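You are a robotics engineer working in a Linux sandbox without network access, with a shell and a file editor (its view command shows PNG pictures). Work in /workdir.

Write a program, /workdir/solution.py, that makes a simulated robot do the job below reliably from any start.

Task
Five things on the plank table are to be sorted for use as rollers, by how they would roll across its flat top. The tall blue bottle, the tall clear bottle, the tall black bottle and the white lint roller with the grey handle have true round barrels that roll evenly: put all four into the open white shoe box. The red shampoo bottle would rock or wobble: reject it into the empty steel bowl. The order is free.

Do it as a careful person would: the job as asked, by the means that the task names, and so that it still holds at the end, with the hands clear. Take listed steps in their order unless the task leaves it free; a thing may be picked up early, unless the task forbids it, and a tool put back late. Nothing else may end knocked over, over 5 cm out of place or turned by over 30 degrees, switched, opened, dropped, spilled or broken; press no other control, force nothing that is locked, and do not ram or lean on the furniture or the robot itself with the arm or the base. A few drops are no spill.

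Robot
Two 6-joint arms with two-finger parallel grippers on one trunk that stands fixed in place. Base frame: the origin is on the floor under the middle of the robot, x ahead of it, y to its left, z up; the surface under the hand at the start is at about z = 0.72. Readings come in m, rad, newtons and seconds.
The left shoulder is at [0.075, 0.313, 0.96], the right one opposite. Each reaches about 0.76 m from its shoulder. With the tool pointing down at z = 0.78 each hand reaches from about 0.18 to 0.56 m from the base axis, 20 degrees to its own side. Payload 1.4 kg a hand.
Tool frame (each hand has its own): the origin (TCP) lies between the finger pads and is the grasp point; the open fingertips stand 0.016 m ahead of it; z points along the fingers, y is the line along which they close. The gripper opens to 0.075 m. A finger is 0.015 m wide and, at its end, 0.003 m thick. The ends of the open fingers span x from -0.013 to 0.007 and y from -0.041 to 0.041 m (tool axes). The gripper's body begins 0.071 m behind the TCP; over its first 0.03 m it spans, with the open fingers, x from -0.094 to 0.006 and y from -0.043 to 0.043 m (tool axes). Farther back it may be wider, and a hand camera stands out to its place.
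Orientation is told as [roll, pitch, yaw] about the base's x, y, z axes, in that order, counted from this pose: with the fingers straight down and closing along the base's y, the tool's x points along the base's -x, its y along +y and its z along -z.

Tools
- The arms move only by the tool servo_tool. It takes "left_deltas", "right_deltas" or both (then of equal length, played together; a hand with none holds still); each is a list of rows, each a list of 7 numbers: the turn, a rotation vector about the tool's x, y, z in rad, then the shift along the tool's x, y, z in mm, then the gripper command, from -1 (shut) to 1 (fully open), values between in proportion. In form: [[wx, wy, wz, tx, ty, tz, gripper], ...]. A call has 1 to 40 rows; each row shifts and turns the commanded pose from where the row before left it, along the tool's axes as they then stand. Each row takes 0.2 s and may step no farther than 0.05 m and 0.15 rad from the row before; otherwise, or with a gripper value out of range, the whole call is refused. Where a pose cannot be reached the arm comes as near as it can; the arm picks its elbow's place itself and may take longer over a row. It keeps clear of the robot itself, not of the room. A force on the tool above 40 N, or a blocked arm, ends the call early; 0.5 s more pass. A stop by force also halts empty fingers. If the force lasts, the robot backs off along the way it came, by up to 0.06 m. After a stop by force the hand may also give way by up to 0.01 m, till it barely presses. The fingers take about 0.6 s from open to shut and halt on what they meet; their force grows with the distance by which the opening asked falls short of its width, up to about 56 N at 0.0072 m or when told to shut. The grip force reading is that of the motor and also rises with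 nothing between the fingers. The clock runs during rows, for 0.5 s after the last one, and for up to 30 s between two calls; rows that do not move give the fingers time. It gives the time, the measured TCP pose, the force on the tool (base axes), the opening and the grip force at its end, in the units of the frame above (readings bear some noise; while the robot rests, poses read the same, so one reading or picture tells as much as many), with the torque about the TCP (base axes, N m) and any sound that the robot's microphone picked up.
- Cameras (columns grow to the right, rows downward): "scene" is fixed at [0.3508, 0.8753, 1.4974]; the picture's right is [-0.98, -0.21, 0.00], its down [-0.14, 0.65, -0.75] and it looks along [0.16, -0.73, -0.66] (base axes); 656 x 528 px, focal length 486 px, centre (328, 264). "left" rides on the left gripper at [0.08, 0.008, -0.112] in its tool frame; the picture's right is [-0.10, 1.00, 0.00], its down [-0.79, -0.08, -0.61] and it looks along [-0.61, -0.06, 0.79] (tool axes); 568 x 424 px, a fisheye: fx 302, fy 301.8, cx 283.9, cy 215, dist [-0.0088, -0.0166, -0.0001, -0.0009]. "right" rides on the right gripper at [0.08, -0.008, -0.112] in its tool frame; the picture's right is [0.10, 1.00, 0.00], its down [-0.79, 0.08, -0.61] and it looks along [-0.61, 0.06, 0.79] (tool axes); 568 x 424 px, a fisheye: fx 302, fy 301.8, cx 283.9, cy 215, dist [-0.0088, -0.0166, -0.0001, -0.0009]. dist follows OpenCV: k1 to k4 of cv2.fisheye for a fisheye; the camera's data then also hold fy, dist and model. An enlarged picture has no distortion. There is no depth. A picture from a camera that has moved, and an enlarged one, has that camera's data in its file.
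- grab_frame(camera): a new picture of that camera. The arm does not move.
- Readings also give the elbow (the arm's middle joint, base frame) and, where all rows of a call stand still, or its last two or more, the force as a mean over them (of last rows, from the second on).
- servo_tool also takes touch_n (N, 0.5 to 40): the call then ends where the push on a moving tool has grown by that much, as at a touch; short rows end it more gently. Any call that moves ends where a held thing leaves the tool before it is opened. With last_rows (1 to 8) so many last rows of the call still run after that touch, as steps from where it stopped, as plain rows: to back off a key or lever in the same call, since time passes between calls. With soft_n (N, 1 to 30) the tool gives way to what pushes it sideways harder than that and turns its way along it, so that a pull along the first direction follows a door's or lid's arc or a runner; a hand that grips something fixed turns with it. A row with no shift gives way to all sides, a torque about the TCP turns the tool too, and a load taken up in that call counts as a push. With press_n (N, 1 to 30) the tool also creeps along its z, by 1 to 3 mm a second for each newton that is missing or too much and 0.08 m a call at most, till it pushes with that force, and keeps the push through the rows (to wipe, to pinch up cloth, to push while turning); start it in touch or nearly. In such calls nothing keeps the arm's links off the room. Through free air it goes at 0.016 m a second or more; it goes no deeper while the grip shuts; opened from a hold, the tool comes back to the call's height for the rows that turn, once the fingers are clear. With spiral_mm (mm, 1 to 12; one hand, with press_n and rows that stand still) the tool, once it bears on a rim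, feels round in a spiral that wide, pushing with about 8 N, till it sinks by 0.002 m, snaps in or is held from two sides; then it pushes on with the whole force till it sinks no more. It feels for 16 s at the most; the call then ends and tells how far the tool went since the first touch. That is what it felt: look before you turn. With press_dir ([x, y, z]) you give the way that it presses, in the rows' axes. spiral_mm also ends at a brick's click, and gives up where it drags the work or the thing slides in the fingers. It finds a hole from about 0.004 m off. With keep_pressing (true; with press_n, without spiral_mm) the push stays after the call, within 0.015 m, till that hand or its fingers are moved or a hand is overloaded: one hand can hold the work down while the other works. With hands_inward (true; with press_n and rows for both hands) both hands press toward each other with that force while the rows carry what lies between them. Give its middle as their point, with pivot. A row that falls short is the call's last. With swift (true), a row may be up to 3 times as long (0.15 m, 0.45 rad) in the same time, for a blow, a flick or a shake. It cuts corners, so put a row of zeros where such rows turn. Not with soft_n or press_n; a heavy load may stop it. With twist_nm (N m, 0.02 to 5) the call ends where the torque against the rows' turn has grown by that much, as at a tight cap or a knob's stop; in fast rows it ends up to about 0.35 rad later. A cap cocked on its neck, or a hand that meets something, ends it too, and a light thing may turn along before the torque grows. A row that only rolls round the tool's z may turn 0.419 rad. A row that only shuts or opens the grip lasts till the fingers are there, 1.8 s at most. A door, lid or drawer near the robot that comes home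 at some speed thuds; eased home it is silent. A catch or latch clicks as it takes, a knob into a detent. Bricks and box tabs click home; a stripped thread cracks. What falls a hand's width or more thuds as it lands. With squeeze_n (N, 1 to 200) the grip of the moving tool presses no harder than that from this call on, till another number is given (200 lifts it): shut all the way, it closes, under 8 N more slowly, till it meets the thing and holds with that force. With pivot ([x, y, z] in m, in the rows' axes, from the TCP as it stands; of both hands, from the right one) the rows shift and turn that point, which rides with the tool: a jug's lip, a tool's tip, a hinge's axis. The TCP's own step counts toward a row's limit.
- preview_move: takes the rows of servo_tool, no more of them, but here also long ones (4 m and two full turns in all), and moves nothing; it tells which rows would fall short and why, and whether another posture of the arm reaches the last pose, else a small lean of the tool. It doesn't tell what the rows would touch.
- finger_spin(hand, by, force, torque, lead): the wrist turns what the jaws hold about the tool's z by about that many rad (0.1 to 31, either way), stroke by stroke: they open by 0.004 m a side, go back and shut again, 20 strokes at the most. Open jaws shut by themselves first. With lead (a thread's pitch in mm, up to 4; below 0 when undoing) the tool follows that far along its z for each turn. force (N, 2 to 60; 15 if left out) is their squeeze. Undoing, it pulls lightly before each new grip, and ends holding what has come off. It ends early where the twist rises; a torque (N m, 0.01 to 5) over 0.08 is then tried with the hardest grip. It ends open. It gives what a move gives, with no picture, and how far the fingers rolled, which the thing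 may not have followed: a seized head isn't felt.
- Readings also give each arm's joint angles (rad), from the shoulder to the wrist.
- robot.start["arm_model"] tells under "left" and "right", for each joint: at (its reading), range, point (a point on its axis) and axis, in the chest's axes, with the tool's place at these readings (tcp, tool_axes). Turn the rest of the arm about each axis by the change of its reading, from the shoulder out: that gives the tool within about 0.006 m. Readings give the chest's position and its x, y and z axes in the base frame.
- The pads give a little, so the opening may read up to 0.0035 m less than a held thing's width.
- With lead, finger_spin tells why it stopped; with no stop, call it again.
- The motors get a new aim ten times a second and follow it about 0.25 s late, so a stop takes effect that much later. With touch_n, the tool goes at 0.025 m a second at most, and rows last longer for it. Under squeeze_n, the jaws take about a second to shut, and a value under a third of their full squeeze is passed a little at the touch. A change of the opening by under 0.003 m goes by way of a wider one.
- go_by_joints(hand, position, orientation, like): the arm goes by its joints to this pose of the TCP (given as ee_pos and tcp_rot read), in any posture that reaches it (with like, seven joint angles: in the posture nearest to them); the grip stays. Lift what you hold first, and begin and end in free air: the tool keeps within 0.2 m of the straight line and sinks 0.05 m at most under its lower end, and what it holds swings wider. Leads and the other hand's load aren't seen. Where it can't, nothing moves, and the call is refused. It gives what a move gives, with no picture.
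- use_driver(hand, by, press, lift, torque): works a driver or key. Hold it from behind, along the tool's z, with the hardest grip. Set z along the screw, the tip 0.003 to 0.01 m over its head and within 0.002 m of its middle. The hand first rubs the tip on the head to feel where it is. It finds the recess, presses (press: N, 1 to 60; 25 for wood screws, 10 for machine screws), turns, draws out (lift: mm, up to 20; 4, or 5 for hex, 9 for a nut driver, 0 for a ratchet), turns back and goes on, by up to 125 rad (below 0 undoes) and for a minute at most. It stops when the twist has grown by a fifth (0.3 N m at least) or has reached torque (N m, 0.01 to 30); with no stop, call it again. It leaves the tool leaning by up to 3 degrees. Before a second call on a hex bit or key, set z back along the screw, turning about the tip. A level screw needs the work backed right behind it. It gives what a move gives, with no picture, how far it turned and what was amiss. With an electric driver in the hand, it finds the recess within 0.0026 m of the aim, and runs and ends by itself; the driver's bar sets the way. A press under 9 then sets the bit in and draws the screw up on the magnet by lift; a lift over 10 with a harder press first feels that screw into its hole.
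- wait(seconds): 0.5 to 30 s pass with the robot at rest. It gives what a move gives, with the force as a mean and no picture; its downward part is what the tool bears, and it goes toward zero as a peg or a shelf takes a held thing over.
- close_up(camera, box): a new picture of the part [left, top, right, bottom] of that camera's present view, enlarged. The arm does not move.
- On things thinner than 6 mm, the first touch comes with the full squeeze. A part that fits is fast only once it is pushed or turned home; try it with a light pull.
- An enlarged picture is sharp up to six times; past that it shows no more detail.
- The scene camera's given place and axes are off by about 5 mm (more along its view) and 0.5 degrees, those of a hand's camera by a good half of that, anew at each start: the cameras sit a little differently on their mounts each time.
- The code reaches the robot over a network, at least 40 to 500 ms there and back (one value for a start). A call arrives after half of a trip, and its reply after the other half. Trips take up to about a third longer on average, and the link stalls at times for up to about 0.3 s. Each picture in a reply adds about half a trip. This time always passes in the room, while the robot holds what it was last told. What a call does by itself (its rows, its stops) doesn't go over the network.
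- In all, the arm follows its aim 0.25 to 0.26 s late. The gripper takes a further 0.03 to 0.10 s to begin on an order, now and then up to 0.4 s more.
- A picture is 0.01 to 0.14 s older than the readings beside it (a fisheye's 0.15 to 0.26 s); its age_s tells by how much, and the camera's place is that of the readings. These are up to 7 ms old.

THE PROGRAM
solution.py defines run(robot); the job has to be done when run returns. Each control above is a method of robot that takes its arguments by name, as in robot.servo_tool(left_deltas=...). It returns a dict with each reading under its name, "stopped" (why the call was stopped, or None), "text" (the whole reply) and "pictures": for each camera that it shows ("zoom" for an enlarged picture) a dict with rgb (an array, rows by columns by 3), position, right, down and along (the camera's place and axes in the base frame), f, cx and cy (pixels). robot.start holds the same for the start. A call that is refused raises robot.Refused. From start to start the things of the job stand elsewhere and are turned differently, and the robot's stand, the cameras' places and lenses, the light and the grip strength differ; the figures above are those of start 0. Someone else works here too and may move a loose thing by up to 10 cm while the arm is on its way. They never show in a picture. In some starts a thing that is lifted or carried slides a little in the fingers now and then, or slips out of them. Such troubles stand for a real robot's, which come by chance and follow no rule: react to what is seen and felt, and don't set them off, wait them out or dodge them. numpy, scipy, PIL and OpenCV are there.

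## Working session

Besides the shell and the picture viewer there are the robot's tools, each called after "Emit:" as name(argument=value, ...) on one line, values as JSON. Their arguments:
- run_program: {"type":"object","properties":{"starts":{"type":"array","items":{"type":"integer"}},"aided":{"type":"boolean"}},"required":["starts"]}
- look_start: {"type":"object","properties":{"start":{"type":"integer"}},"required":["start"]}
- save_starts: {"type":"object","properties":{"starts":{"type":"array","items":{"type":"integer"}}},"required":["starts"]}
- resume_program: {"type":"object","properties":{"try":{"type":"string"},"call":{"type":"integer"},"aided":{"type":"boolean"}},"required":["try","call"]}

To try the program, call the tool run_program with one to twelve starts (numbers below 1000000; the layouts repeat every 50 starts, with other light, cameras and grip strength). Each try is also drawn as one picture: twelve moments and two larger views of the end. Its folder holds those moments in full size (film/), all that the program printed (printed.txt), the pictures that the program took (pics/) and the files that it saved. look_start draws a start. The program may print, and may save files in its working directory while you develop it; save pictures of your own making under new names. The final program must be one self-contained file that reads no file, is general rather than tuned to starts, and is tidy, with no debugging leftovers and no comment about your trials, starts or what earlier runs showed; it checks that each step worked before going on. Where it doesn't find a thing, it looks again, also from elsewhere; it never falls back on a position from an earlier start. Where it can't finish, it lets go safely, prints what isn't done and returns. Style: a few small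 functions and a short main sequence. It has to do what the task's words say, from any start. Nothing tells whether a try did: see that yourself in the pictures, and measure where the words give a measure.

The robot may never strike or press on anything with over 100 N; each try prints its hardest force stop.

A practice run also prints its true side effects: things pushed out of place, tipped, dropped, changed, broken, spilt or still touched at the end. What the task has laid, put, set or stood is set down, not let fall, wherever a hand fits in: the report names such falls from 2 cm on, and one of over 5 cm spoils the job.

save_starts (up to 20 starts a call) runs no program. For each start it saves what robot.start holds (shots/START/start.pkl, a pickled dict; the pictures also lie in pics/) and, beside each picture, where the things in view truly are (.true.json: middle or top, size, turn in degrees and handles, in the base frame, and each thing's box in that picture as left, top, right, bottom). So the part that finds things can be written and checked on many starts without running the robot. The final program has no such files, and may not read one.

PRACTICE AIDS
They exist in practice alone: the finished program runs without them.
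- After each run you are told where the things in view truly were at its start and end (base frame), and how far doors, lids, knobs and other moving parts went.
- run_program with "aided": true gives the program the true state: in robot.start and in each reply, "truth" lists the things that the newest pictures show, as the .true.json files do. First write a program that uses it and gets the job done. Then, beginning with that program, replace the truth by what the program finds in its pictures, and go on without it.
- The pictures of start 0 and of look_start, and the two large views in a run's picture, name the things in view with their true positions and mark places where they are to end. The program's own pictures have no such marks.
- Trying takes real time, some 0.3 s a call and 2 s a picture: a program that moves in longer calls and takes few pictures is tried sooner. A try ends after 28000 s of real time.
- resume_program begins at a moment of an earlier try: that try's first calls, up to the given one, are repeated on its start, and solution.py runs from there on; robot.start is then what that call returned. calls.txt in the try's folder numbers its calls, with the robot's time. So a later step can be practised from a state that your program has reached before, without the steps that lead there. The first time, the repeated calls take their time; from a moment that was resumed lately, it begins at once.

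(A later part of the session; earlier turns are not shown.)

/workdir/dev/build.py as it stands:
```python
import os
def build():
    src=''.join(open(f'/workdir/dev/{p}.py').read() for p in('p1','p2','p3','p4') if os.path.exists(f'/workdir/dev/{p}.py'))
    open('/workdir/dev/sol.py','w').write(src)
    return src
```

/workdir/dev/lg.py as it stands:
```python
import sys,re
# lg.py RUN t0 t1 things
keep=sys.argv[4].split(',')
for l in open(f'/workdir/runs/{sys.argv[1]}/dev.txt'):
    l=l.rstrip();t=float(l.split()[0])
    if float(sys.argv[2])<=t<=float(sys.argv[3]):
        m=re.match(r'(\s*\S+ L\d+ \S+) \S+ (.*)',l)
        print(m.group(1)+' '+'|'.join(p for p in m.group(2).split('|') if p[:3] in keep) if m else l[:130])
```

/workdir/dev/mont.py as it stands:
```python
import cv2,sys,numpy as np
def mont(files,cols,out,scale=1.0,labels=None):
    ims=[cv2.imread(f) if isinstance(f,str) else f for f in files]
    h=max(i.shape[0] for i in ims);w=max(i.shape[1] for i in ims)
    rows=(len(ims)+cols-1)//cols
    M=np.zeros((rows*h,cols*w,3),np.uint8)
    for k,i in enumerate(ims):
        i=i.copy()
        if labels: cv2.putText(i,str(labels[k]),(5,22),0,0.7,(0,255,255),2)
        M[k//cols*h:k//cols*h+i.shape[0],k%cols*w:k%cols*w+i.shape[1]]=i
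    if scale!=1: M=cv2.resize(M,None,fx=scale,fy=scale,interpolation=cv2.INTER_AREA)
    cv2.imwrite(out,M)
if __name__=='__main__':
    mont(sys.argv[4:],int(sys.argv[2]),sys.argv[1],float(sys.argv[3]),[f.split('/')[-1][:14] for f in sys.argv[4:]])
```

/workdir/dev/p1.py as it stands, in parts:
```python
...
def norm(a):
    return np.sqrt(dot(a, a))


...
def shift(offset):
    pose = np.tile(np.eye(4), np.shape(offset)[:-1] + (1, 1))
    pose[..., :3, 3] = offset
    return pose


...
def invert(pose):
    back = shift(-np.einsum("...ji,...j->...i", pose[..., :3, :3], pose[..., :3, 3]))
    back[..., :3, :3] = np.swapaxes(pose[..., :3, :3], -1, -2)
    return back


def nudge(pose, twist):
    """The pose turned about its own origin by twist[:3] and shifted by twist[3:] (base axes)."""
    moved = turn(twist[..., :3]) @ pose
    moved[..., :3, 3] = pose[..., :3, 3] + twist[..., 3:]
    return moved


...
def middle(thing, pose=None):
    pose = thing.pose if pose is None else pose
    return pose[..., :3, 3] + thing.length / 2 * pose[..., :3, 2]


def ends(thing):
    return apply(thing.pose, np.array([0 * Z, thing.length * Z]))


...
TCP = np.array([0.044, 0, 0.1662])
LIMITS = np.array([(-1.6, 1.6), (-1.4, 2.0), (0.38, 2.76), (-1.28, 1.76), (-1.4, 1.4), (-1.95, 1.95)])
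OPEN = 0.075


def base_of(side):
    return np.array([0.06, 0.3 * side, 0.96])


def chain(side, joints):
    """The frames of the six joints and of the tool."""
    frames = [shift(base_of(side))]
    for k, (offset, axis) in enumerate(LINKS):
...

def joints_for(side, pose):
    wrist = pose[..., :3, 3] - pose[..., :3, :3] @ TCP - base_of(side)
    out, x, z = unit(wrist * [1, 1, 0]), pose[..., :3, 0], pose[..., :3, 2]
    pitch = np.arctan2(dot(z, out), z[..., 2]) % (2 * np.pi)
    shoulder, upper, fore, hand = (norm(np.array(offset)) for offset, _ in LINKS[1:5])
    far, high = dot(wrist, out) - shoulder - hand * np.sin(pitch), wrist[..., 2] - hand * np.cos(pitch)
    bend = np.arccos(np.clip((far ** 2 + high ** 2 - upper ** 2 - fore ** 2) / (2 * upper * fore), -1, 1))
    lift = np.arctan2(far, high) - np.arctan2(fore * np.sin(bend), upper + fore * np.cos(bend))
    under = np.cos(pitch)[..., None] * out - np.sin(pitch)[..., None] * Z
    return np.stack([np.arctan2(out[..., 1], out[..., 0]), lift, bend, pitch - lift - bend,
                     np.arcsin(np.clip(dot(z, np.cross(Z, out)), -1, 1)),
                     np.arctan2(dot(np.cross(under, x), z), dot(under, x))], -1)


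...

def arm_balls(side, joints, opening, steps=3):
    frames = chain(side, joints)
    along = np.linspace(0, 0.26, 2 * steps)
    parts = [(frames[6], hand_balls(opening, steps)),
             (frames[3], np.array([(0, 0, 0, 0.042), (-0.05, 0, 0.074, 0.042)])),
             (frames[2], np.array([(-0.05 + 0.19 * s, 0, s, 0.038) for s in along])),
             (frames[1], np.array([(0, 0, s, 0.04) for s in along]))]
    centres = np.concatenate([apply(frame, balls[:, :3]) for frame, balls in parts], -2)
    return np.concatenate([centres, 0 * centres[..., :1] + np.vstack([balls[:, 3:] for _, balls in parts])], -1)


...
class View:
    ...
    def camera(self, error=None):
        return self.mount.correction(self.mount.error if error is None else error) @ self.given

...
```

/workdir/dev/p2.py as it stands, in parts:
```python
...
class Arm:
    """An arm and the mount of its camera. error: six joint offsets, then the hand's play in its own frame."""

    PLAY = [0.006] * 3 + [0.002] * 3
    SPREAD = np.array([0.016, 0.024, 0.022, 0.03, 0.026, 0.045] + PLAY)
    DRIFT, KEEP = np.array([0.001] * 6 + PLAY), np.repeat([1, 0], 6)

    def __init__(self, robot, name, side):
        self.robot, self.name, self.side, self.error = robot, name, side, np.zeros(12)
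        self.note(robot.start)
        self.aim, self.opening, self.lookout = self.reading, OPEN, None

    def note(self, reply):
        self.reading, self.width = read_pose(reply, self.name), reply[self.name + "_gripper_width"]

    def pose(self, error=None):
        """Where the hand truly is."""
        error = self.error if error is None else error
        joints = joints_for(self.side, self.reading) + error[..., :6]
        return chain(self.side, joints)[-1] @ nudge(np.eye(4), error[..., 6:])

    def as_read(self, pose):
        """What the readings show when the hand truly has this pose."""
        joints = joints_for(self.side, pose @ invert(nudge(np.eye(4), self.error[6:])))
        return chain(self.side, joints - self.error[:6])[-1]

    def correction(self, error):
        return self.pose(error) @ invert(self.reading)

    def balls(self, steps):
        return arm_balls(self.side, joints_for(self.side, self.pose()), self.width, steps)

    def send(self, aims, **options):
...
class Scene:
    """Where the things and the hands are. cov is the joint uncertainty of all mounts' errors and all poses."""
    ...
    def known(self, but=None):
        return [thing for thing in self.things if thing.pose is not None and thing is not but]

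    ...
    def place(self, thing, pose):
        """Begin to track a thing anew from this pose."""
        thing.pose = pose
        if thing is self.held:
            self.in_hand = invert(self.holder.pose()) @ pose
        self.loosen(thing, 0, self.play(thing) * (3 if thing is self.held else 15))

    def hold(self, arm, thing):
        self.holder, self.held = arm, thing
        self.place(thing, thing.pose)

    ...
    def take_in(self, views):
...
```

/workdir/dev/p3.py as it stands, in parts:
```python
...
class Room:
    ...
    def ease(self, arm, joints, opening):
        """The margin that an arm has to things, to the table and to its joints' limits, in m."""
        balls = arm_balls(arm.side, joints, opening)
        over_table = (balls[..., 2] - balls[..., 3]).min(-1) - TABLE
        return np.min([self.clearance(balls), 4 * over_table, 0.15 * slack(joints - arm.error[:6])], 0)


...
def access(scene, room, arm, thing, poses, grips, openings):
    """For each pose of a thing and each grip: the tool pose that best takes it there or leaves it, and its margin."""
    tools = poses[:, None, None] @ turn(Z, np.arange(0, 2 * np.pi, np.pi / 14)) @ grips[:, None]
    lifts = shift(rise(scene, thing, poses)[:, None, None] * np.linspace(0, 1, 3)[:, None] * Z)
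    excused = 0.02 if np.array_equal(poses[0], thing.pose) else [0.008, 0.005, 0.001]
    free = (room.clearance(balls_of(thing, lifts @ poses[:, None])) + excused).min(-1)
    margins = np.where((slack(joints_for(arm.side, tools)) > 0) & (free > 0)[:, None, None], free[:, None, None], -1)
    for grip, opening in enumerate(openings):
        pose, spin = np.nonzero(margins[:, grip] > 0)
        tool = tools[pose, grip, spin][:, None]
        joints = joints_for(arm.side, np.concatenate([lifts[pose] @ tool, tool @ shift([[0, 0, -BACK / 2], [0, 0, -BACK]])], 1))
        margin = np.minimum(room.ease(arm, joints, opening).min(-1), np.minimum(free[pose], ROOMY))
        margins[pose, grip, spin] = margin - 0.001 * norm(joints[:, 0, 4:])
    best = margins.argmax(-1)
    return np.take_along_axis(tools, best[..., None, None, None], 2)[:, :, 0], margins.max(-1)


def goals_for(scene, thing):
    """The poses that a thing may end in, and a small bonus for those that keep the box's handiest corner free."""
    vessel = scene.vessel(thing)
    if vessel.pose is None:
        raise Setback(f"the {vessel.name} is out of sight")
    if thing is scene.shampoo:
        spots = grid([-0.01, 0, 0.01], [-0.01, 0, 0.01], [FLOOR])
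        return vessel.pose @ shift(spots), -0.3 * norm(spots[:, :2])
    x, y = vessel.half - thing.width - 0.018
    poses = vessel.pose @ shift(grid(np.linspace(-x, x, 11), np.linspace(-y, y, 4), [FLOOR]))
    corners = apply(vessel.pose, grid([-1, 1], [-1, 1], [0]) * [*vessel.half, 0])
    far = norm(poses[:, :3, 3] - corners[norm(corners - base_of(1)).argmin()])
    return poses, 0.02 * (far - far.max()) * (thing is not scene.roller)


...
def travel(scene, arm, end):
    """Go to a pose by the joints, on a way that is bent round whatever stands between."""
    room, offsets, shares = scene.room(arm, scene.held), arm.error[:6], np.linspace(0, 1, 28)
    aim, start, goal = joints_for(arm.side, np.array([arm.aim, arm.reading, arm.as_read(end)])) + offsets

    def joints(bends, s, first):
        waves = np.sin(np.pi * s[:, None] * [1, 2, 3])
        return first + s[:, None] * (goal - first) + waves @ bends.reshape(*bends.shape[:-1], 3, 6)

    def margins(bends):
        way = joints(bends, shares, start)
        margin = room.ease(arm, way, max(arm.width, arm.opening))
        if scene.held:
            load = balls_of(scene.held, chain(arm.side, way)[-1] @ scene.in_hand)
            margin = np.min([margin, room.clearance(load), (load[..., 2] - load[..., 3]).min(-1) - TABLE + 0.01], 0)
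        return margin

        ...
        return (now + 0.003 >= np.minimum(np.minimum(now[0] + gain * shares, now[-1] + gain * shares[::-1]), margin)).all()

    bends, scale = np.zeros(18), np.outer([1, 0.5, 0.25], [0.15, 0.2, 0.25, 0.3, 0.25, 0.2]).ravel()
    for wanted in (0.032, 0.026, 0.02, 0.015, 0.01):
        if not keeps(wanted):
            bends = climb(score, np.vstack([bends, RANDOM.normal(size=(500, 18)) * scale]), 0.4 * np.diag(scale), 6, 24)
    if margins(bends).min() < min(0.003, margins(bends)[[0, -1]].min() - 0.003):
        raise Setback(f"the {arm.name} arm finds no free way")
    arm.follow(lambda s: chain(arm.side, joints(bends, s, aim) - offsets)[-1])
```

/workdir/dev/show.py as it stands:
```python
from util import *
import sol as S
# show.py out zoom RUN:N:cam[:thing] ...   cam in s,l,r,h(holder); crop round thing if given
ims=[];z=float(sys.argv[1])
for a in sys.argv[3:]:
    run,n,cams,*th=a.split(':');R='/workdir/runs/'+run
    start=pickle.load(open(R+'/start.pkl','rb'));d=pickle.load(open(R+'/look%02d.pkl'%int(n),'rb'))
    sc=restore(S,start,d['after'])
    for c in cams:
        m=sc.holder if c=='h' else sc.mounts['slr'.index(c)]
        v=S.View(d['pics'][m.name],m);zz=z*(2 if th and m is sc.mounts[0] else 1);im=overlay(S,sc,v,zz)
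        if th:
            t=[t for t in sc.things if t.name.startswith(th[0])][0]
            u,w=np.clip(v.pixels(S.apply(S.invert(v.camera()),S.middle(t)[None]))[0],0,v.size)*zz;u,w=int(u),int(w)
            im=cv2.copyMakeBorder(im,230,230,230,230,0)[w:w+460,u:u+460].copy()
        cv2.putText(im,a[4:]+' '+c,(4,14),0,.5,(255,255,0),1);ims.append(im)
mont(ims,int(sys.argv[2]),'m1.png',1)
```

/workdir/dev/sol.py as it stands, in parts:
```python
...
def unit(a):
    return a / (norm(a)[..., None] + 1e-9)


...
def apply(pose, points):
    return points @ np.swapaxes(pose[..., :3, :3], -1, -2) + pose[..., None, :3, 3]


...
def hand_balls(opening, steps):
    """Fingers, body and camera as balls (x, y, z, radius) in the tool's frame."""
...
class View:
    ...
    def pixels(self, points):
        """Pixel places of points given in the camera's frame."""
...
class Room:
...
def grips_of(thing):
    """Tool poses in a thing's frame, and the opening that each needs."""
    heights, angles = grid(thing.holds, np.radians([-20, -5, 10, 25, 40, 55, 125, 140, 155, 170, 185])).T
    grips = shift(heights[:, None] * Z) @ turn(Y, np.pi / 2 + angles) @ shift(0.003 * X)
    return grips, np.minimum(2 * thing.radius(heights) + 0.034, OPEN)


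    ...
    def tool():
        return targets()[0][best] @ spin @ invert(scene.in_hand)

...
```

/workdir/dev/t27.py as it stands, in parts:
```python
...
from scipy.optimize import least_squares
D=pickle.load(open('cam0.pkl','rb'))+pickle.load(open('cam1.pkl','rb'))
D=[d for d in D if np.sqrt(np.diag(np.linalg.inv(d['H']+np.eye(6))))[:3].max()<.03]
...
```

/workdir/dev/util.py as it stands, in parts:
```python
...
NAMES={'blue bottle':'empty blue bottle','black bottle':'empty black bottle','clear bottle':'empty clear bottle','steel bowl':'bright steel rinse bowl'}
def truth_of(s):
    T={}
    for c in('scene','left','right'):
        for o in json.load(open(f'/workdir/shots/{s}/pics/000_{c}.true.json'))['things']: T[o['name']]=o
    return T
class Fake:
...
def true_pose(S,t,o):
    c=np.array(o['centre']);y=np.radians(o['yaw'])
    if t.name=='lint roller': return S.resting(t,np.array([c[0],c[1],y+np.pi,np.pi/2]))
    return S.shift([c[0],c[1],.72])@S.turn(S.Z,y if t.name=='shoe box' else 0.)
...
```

```bash
cd /workdir/dev; python3 - <<'E'
import re
def sub(f,a,b,n=1):
    s=open(f).read();assert s.count(a)>=1,(f,a);open(f,'w').write(s.replace(a,b))
sub('p1.py','''OPEN = 0.075


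def base_of(side):
    return np.array([0.06, 0.3 * side, 0.96])


def chain(side, joints):
    """The frames of the six joints and of the tool."""
    frames = [shift(base_of(side))]''','''DOWN = np.array([0, 0.47, 1.63, 1.04, 0, 0])
OPEN = 0.075


def chain(base, joints):
    """The frames of the six joints and of the tool."""
    frames = [shift(base)]''')
sub('p1.py','''def joints_for(side, pose):
    wrist = pose[..., :3, 3] - pose[..., :3, :3] @ TCP - base_of(side)''','''def joints_for(base, pose):
    wrist = pose[..., :3, 3] - pose[..., :3, :3] @ TCP - base''')
sub('p1.py','''def arm_balls(side, joints, opening, steps=3):
    frames = chain(side, joints)''','''def arm_balls(base, joints, opening, steps=3):
    frames = chain(base, joints)''')
sub('p2.py','''    """An arm and the mount of its camera. error: six joint offsets, then the hand's play in its own frame."""

    PLAY = [0.006] * 3 + [0.002] * 3
    SPREAD = np.array([0.016, 0.024, 0.022, 0.03, 0.026, 0.045] + PLAY)
    DRIFT, KEEP = np.array([0.001] * 6 + PLAY), np.repeat([1, 0], 6)

    def __init__(self, robot, name, side):
        self.robot, self.name, self.side, self.error = robot, name, side, np.zeros(12)
''','''    """An arm with its camera. error: six joint offsets, the hand's play, and how the camera is off its seat."""

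    PLAY, SEAT = [0.005] * 3 + [0.0015] * 3, [0.004] * 3 + [0.002] * 3
    SPREAD = np.array([0.01, 0.013, 0.011, 0.055, 0.025, 0.045] + PLAY + SEAT)
    DRIFT, KEEP = np.array([0.0007] * 6 + PLAY + [0] * 6), np.repeat([1, 0, 1], 6)

    def __init__(self, robot, name, side):
        self.robot, self.name, self.side, self.error = robot, name, side, np.zeros(18)
        self.shoulder = np.array([0.06, 0.3 * side, 0.96])
''')
sub('p2.py','''    def pose(self, error=None):
        """Where the hand truly is."""
        error = self.error if error is None else error
        joints = joints_for(self.side, self.reading) + error[..., :6]
        return chain(self.side, joints)[-1] @ nudge(np.eye(4), error[..., 6:])

    def as_read(self, pose):
        """What the readings show when the hand truly has this pose."""
        joints = joints_for(self.side, pose @ invert(nudge(np.eye(4), self.error[6:])))
        return chain(self.side, joints - self.error[:6])[-1]

    def correction(self, error):
        return self.pose(error) @ invert(self.reading)

    def balls(self, steps):
        return arm_balls(self.side, joints_for(self.side, self.pose()), self.width, steps)
''','''    def base(self, error=None):
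        """Where the arm truly begins: whatever the joints' offsets, a hand that points down is about where it is read."""
        offsets = (self.error if error is None else error)[..., :6]
        return self.shoulder + (chain(0 * Z, DOWN)[-1] - chain(0 * Z, DOWN + offsets)[-1])[..., :3, 3]

    def pose(self, error=None):
        """Where the hand truly is."""
        error = self.error if error is None else error
        joints = joints_for(self.shoulder, self.reading) + error[..., :6]
        return chain(self.base(error), joints)[-1] @ nudge(np.eye(4), error[..., 6:12])

    def as_read(self, pose):
        """What the readings show when the hand truly has this pose."""
        joints = joints_for(self.base(), pose @ invert(nudge(np.eye(4), self.error[6:12])))
        return chain(self.shoulder, joints - self.error[:6])[-1]

    def correction(self, error):
        return self.pose(error) @ nudge(np.eye(4), error[..., 12:]) @ invert(self.reading)

    def balls(self, steps):
        return arm_balls(self.base(), joints_for(self.base(), self.pose()), self.width, steps)
''')
sub('p3.py','arm_balls(arm.side,','arm_balls(arm.base(),')
sub('p3.py','joints_for(arm.side, tools)','joints_for(arm.base(), tools)')
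sub('p3.py','joints_for(arm.side, np.concatenate','joints_for(arm.base(), np.concatenate')
sub('p3.py','joints_for(arm.side, np.array','joints_for(arm.shoulder, np.array')
sub('p3.py','chain(arm.side, way)','chain(arm.base(), way)')
sub('p3.py','chain(arm.side, joints(','chain(arm.shoulder, joints(')
sub('p3.py','base_of(1)','scene.arms[0].shoulder')
E
cat > t31.py <<'E'
# full sequential replay: t31.py module k n [pattern]
from util import *
import importlib,glob
from build import build;build()
S=importlib.import_module(sys.argv[1]);k,n=int(sys.argv[2]),int(sys.argv[3])
for e in sys.argv[5:]: exec(e)
for R in sorted(glob.glob('/workdir/runs/'+sys.argv[4]))[k::n]:
    start=pickle.load(open(R+'/start.pkl','rb'));sc=S.Scene(Fake(start));by={t.name:t for t in sc.things};rec=[];old=None
    for f in sorted(glob.glob(R+'/look*.pkl'),key=lambda f:int(f.split('look')[1][:-4]))[:48]:
        d=pickle.load(open(f,'rb'));b=d['before'];T=d['truth']
        if b['held'] and not sc.held:
            if by[b['held']].pose is None: break
            sc.hold({a.name:a for a in sc.arms}[b['holder']],by[b['held']])
        if sc.held and not b['held']:
            t=sc.held;sc.held=None;P=b['poses'][t.name]
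            if P is None: t.pose=None
            else: sc.place(t,S.shift((sc.box.pose-b['poses']['shoe box'])[:3,3])@P)
        for a in sc.arms:
            for key in('reading','width','aim','opening'): setattr(a,key,b['mounts'][a.name][key])
        pre=[a.pose() for a in sc.arms];box=sc.box.pose;ends={t:S.ends(t) for t in sc.known(but=sc.held)}
        sc.take_in([S.View(d['pics'][m.name],m) for m in sc.mounts])
        E={t.name:(S.middle(t)-T[NAMES.get(t.name,t.name)]['centre'])*1000 if t.pose is not None else np.full(3,99) for t in sc.things if NAMES.get(t.name,t.name) in T}
        jump=max([0]+[1000*S.norm(S.ends(t)-p).max() for t,p in ends.items() if t.pose is not None])
        corr=max([0]+[1000*S.norm((a.pose()-p)[:3,3]-(sc.box.pose-box)[:3,3]) for a,p in zip(sc.arms,pre) if box is not None and sc.box.pose is not None])
        rec.append(dict(n=f[-6:-4],tag=d['tag'],E=E,jump=jump,corr=corr,held=sc.held and sc.held.name,err=[a.error.copy() for a in sc.arms]))
    pickle.dump(rec,open('rep/%s_%s.pkl'%(sys.argv[1],R.split('/')[-1]),'wb'))
    G=np.array([np.median(list(r['E'].values()),0)[:2] for r in rec])
    rel=np.array([max(np.abs(e[:2]-g).max() for nme,e in r['E'].items() if nme!=r['held']) for r,g in zip(rec,G)])
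    hz=np.array([r['E'][r['held']][2] for r in rec if r['tag']=='set_down' and r['held'] in r['E']])
    print(R[-11:],'gauge max %d end %s'%(S.norm(G).max(),G[-1].round()),'rel med %.1f max %d'%(np.median(rel),rel.max()),'corr med %.1f'%np.median([r['corr'] for r in rec]),[(r['n'],int(r['corr'])) for r in rec if r['corr']>8],'jumps',[(r['n'],int(r['jump'])) for r in rec if r['jump']>9],'hz',hz.round(),flush=True)
E
mkdir -p rep; export OMP_NUM_THREADS=1; python3 -c "from build import build;build()"; (timeout 570 python3 t31.py sol 0 1 '013_start[12][95]' & timeout 570 python3 t31.py sol_old 0 1 '013_start[12][95]' | sed 's/^/OLD /'; wait)
```

```text
013_start19 gauge max 4 end [4. 0.] rel med 1.1 max 3 corr med 1.1 [] jumps [('20', 14), ('27', 9), ('46', 13)] hz [3. 0. 0. 1. 1.]
013_start25 gauge max 4 end [2. 0.] rel med 1.6 max 4 corr med 1.1 [] jumps [] hz [ 3. -0.  2.  1. -1. -1.]
OLD 013_start19 gauge max 26 end [-20.  11.] rel med 5.2 max 14 corr med 2.8 [('07', 25), ('26', 8)] jumps [('20', 16), ('28', 16), ('31', 11), ('32', 11), ('34', 13), ('35', 16), ('36', 16), ('37', 16), ('38', 11), ('46', 11)] hz [ 2. -2. -0.  6.  2.]
OLD 013_start25 gauge max 16 end [ 13. -10.] rel med 5.8 max 9 corr med 2.4 [('14', 14), ('15', 8), ('20', 8), ('27', 8)] jumps [] hz [ 3.  1. -1. -1. -0.  0.]
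```

```bash
cd /workdir/dev; export OMP_NUM_THREADS=1; (python3 t31.py sol 0 2 '01[23]_*' > r0.txt & python3 t31.py sol 1 2 '01[23]_*' > r1.txt; wait); cat r0.txt r1.txt
```

```text
Still running in the background as job /tmp/bash_jobs.1000/6a7cffa188ec (pid 5010).
```

```bash
cd /workdir/dev; cat r0.txt r1.txt
```

```text
/012_start0 gauge max 3 end [ 3. -2.] rel med 1.5 max 3 corr med 1.1 [] jumps [('21', 15), ('24', 25)] hz [3. 1. 2. 0. 0. 2.]
/012_start2 gauge max 5 end [1. 2.] rel med 2.6 max 4 corr med 0.8 [] jumps [('07', 10), ('21', 10), ('43', 11)] hz [ 2.  1.  1.  1.  2. -1.]
/012_start4 gauge max 4 end [-1. -2.] rel med 1.7 max 2 corr med 0.8 [] jumps [('39', 10)] hz [ 2.  1.  1.  0. -0.  1.]
/013_start1 gauge max 3 end [ 1. -2.] rel med 2.0 max 2 corr med 1.0 [] jumps [('26', 89), ('34', 19), ('41', 9)] hz [ 2.  0.  0.  1.  1. -1.]
013_start16 gauge max 4 end [ 2. -2.] rel med 2.0 max 2 corr med 1.0 [] jumps [('15', 9)] hz [ 3.  1.  0.  1. -1.]
013_start19 gauge max 4 end [4. 0.] rel med 1.2 max 3 corr med 1.1 [] jumps [('20', 14), ('46', 13)] hz [3. 0. 0. 1. 1.]
013_start25 gauge max 4 end [2. 0.] rel med 1.5 max 4 corr med 1.0 [] jumps [] hz [ 3. -0.  1.  1. -1. -0.]
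012_start11 gauge max 2 end [ 2. -0.] rel med 2.2 max 3 corr med 0.9 [] jumps [('26', 12)] hz [ 3.  1.  2.  1.  1. -4.]
012_start25 gauge max 4 end [ 3. -1.] rel med 1.9 max 3 corr med 1.0 [('13', 8)] jumps [('12', 10), ('40', 9)] hz [ 3.  1.  1.  2. -1. -1. -0.]
/012_start8 gauge max 4 end [2. 2.] rel med 2.4 max 4 corr med 1.1 [] jumps [('13', 9), ('20', 18), ('27', 15), ('40', 9)] hz [ 2.  1.  1.  4.  1. -1.]
013_start13 gauge max 4 end [2. 1.] rel med 3.0 max 3 corr med 1.2 [] jumps [('12', 13)] hz [ 1.  1. -0.  1.  0.  0.]
013_start18 gauge max 3 end [ 2. -1.] rel med 1.0 max 2 corr med 1.1 [] jumps [('12', 9)] hz [ 3. -1.  1.  1. -1.]
013_start24 gauge max 3 end [ 1. -0.] rel med 1.8 max 2 corr med 1.1 [] jumps [('25', 12)] hz [ 3.  0.  1.  2.  0. -1.]
013_start28 gauge max 1 end [1. 0.] rel med 1.1 max 10 corr med 0.9 [] jumps [('30', 13), ('38', 10)] hz [ 3.  1.  1.  1. -2. -1.]
```

```bash
cd /workdir/dev; python3 - <<'E'
import pickle,glob,numpy as np
for f in sorted(glob.glob('rep/sol_0*.pkl')):
    rec=pickle.load(open(f,'rb'))
    for i,r in enumerate(rec):
        if r['jump']>9 and r['tag']!='survey':
            p=rec[i-1]
            print(f[8:-4],r['n'],r['tag'],int(r['jump']),r['held'],[(k[:3],p['E'][k].round().tolist(),e.round().tolist()) for k,e in r['E'].items() if k in p['E'] and k!=r['held'] and np.abs(e-p['E'][k]).max()>2])
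for f in sorted(glob.glob('rep/sol_0*.pkl')):
    rec=pickle.load(open(f,'rb'))
    print(f[8:-4],[ (r['held'][:3],r['tag'][:3],r['E'][r['held']].round().astype(int).tolist()) for r in rec if r['held'] in r['E'] and np.abs(r['E'][r['held']]).max()>5])
E
```

```text
012_start0 24 move 25 None []
013_start1 26 take 89 None [('lin', [5.0, -0.0, -0.0], [2.0, -1.0, -1.0])]
013_start28 30 put 13 blue bottle [('lin', [1.0, 1.0, -0.0], [11.0, 10.0, -0.0])]
012_start0 []
012_start11 []
012_start2 [('red', 'put', [5, 5, 2]), ('red', 'put', [5, 0, 2]), ('cle', 'put', [7, 3, 1]), ('cle', 'set', [6, 2, 1]), ('bla', 'put', [6, 4, 0]), ('blu', 'put', [5, 2, 2])]
012_start25 [('bla', 'put', [7, -1, 1]), ('blu', 'put', [7, 1, 1]), ('lin', 'put', [9, 3, 2]), ('lin', 'put', [6, 0, -2]), ('lin', 'put', [5, 0, 1])]
012_start4 [('bla', 'put', [6, -1, 0])]
012_start8 [('red', 'put', [5, 2, 2]), ('blu', 'put', [7, 2, 3])]
013_start1 []
013_start13 [('red', 'put', [3, 6, 2])]
013_start16 []
013_start18 []
013_start19 [('cle', 'put', [6, 1, -1]), ('bla', 'put', [8, 1, 0]), ('blu', 'put', [8, 1, 0])]
013_start24 []
013_start25 [('bla', 'put', [7, 0, 1]), ('bla', 'set', [5, 0, 1]), ('blu', 'put', [5, -1, 2])]
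013_start28 [('lin', 'put', [11, 10, -1]), ('lin', 'put', [10, -8, -1]), ('lin', 'set', [10, -9, -2])]
```

```bash
cd /workdir/dev; python3 - <<'E'
import pickle,glob,numpy as np
rec=pickle.load(open('rep/sol_013_start28.pkl','rb'))
print([(r['n'],r['tag'][:3],r['held'] and r['held'][:3],r['E']['lint roller'].round().astype(int).tolist()) for r in rec if 'lint roller' in r['E']][25:])
E
python3 lg.py 013_start28 370 500 lin,blu; sed -i 's/^import sol as S/import importlib,os;S=importlib.import_module(os.environ.get("M","sol"))/' show.py; M=sol_old OMP_NUM_THREADS=1 python3 show.py 1.5 3 013_start28:30:slr:lint 013_start28:36:slr:lint
```

```text
[('25', 'set', 'bla', [2, 1, 0]), ('26', 'sur', None, [2, 1, 0]), ('27', 'tak', None, [2, 1, 0]), ('28', 'rea', None, [2, 1, 0]), ('29', 'put', 'blu', [1, 1, 0]), ('30', 'put', 'blu', [11, 10, 0]), ('31', 'set', 'blu', [12, 10, 0]), ('32', 'sur', None, [11, 10, 0]), ('33', 'tak', None, [10, 11, 0]), ('34', 'rea', None, [10, 11, 0]), ('35', 'put', 'lin', [11, 10, -1]), ('36', 'put', 'lin', [10, -8, -1]), ('37', 'set', 'lin', [10, -9, -2]), ('38', 'sur', None, [3, 2, -1]), ('39', 'tak', None, [1, 2, -1]), ('40', 'rea', None, [2, 1, -1]), ('41', 'rea', None, [2, 0, -1]), ('42', 'put', 'lin', [2, -1, 0]), ('43', 'put', 'lin', [1, -2, -1]), ('44', 'set', 'lin', [1, 0, -1]), ('45', 'sur', None, [1, 0, 0])]
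381.9 L30 put blu 0,-8,2 2.0/75|lin 3,-6,0 0.7/64
394.9 L31 set_do blu 1,-9,2 1.7/83|lin 13,1,0 0.7/71
407.1 RELEASE blue bottle at [732. 159. 725.] tilt 0.8 w 0.0305
417.8 L32 survey blu 1,-9,0 2.1/84|lin 12,1,0 1.9/72
417.8 MOVE lint roller left merit 18 h 0.067 gamma 140 staged
429.2 L33 take blu 1,-9,0 1.4/83|lin 14,0,0 1.7/67
440.1 L34 reach_ blu 1,-10,0 1.4/83|lin 14,-1,0 1.5/42
440.1 GRASP off [-2.3 -1.   2.4] rot 9
450.4 L35 put blu 1,-10,0 1.4/86|lin 15,-3,1 1.5/47
460.0 L36 put blu 2,-10,0 1.5/86|lin 12,-12,0 1.1/51
466.5 L37 set_do blu 2,-10,0 1.4/85|lin 12,-13,0 1.0/55
480.6 RELEASE lint roller at [659. 371. 746.] tilt 90.5 w 0.0508
490.4 L38 survey blu 2,-10,0 2.1/84|lin 6,-7,0 1.8/68
490.4 MOVE lint roller left merit 18 h 0.175 gamma 25
```

View /workdir/dev/m1.png

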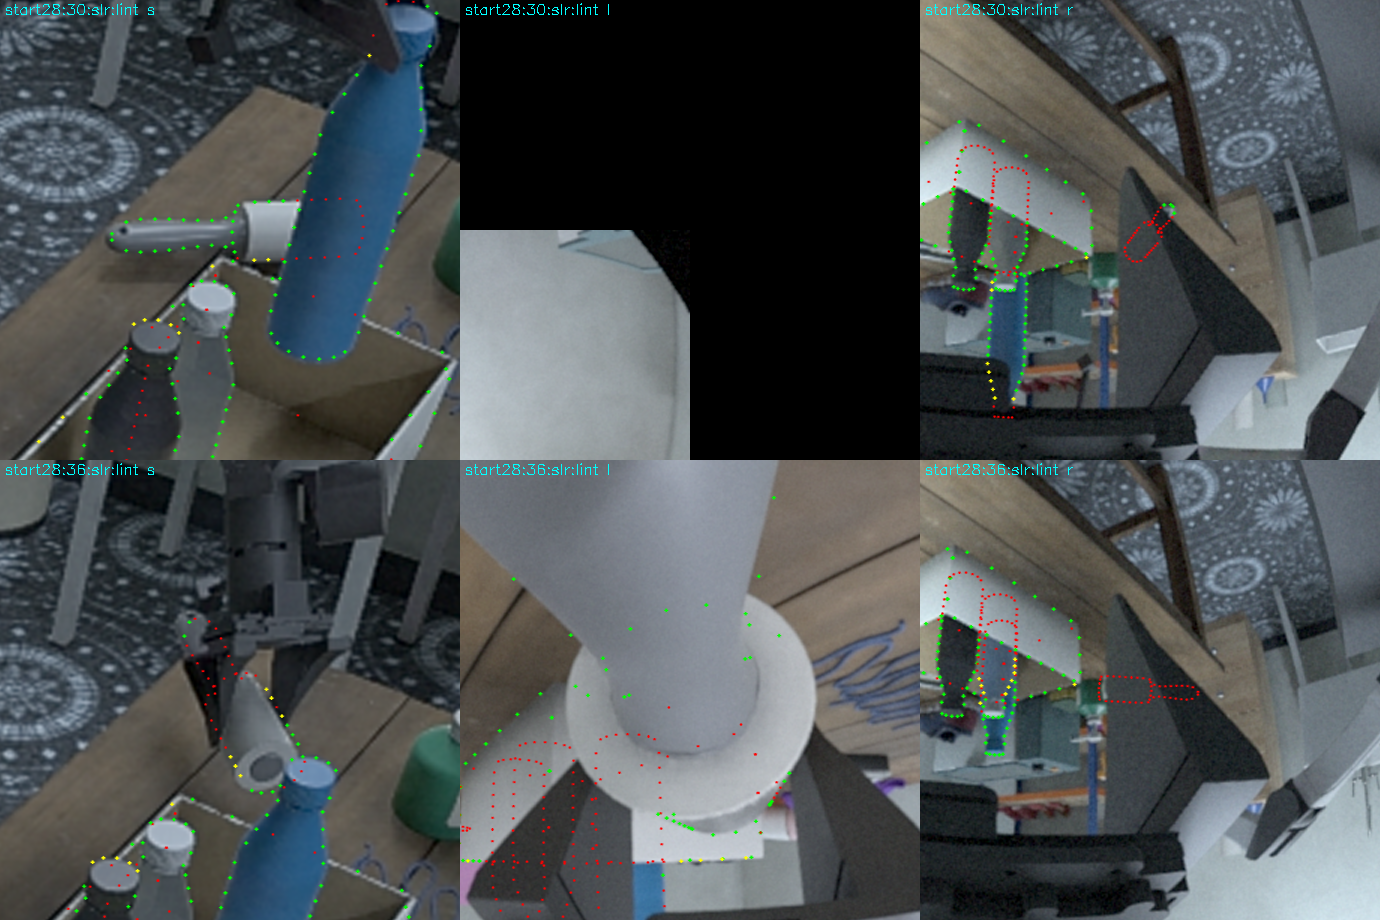

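```bash
cd /workdir/dev; cat > t32.py <<'E'
from util import *
import sol as S
start=pickle.load(open('/workdir/shots/0/start.pkl','rb'));sc=S.Scene(Fake(start))
for t in sc.jobs:
    G,O=S.grips_of(t);out=[]
    for g,o in zip(G,O):
        B=S.hand_balls(o,6);nf=2*84;B=B[nf:]
        P=S.apply(g@S.shift(-np.linspace(0,.07,8)[:,None]*S.Z),B[:,:3])
        d=S.norm(P[...,None,:]-t.balls[:,:3])-B[:,3,None]-t.balls[:,3]
        out.append('%.0f:%d'%(np.degrees(np.arctan2(-g[2,2],-g[2,0]))%360,d.min()*1000))
    print(t.name,' '.join(out))
T=truth_of(0);print(T['lint roller'])
E
OMP_NUM_THREADS=1 python3 t32.py; grep -h "MOVE lint" ../runs/01*/dev.txt | awk '{print $8,$10,$11}' | sort | uniq -c
```

```text
red shampoo bottle 340:25 355:45 10:52 25:52 40:52 55:52 125:52 140:52 155:52 170:41 185:26
clear bottle 340:29 355:51 10:52 25:52 40:53 55:53 125:53 140:52 155:52 170:49 185:30
black bottle 340:29 355:51 10:49 25:46 40:44 55:43 125:44 140:46 155:48 170:49 185:31
blue bottle 340:29 355:51 10:50 25:48 40:47 55:46 125:47 140:48 155:49 170:50 185:31
lint roller 340:33 355:53 10:50 25:43 40:38 55:33 125:37 140:43 155:50 170:53 185:35 340:39 355:42 10:37 25:14 40:-12 55:-27 125:-25 140:0 155:34 170:42 185:37
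{'name': 'lint roller', 'centre': [0.546, 0.444, 0.746], 'size': [0.217, 0.051, 0.051], 'yaw': 110.0, 'tilt': 0, 'foot_top_z': [0.72, 0.771], 'handles': [[0.565, 0.391, 0.746]], 'box': [599, 229, 612, 253]}
      5 h gamma -175
      3 h gamma -20
      3 h gamma -5
      6 h gamma 10
      5 h gamma 140
     18 h gamma 155
      8 h gamma 170
     15 h gamma 25
     10 h gamma 40
```

```bash
cd /workdir/dev; cat > t33.py <<'E'
# rectified side views of the lying roller from good looks (camera fitted with things at truth)
from util import *
import sol as S,glob
D=pickle.load(open('cam0.pkl','rb'))+pickle.load(open('cam1.pkl','rb'));C=[]
for d in D:
    if d['arm'] or d['tag']!='survey' or d['n']!='00': continue
    R='/workdir/runs/'+d['run'].strip('/');L=pickle.load(open(R+'/look%s.pkl'%d['n'],'rb'));o=L['truth']['lint roller']
    sc=S.Scene(Fake(pickle.load(open(R+'/start.pkl','rb'))));v=S.View(L['pics']['left'],sc.arms[0])
    cam=d['true']@S.invert(d['reading'])@v.given;P=true_pose(S,sc.roller,o);P[:3,3]+=np.array(o['centre'])-S.middle(sc.roller,P)
    ax=P[:3,2];side=S.unit(np.cross(ax,cam[:3,3]-S.middle(sc.roller,P)))
    h,w=np.meshgrid(np.arange(-.03,.25,.0005),np.arange(-.04,.04,.0005));pts=P[:3,3]+h[...,None]*ax+w[...,None]*side
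    px=v.pixels(S.apply(S.invert(cam),pts));im=cv2.remap(v.rgb[...,::-1],np.float32(px),None,cv2.INTER_CUBIC).clip(0,255).astype(np.uint8)
    for a,r in zip(sc.roller.heights,sc.roller.radii):
        for s in(-1,1): cv2.circle(im,(int((a+.03)/.0005),int((s*r+.04)/.0005)),1,(0,0,255),-1)
    c=S.unit(cam[:3,3]-S.middle(sc.roller,P))@ax
    cv2.putText(im,'%s %.2f'%(d['run'][-7:],c),(4,14),0,.5,(255,255,0),1);C.append(im)
mont(C,2,'m1.png',1)
E
OMP_NUM_THREADS=1 python3 t33.py
```

```text
(no output)
```

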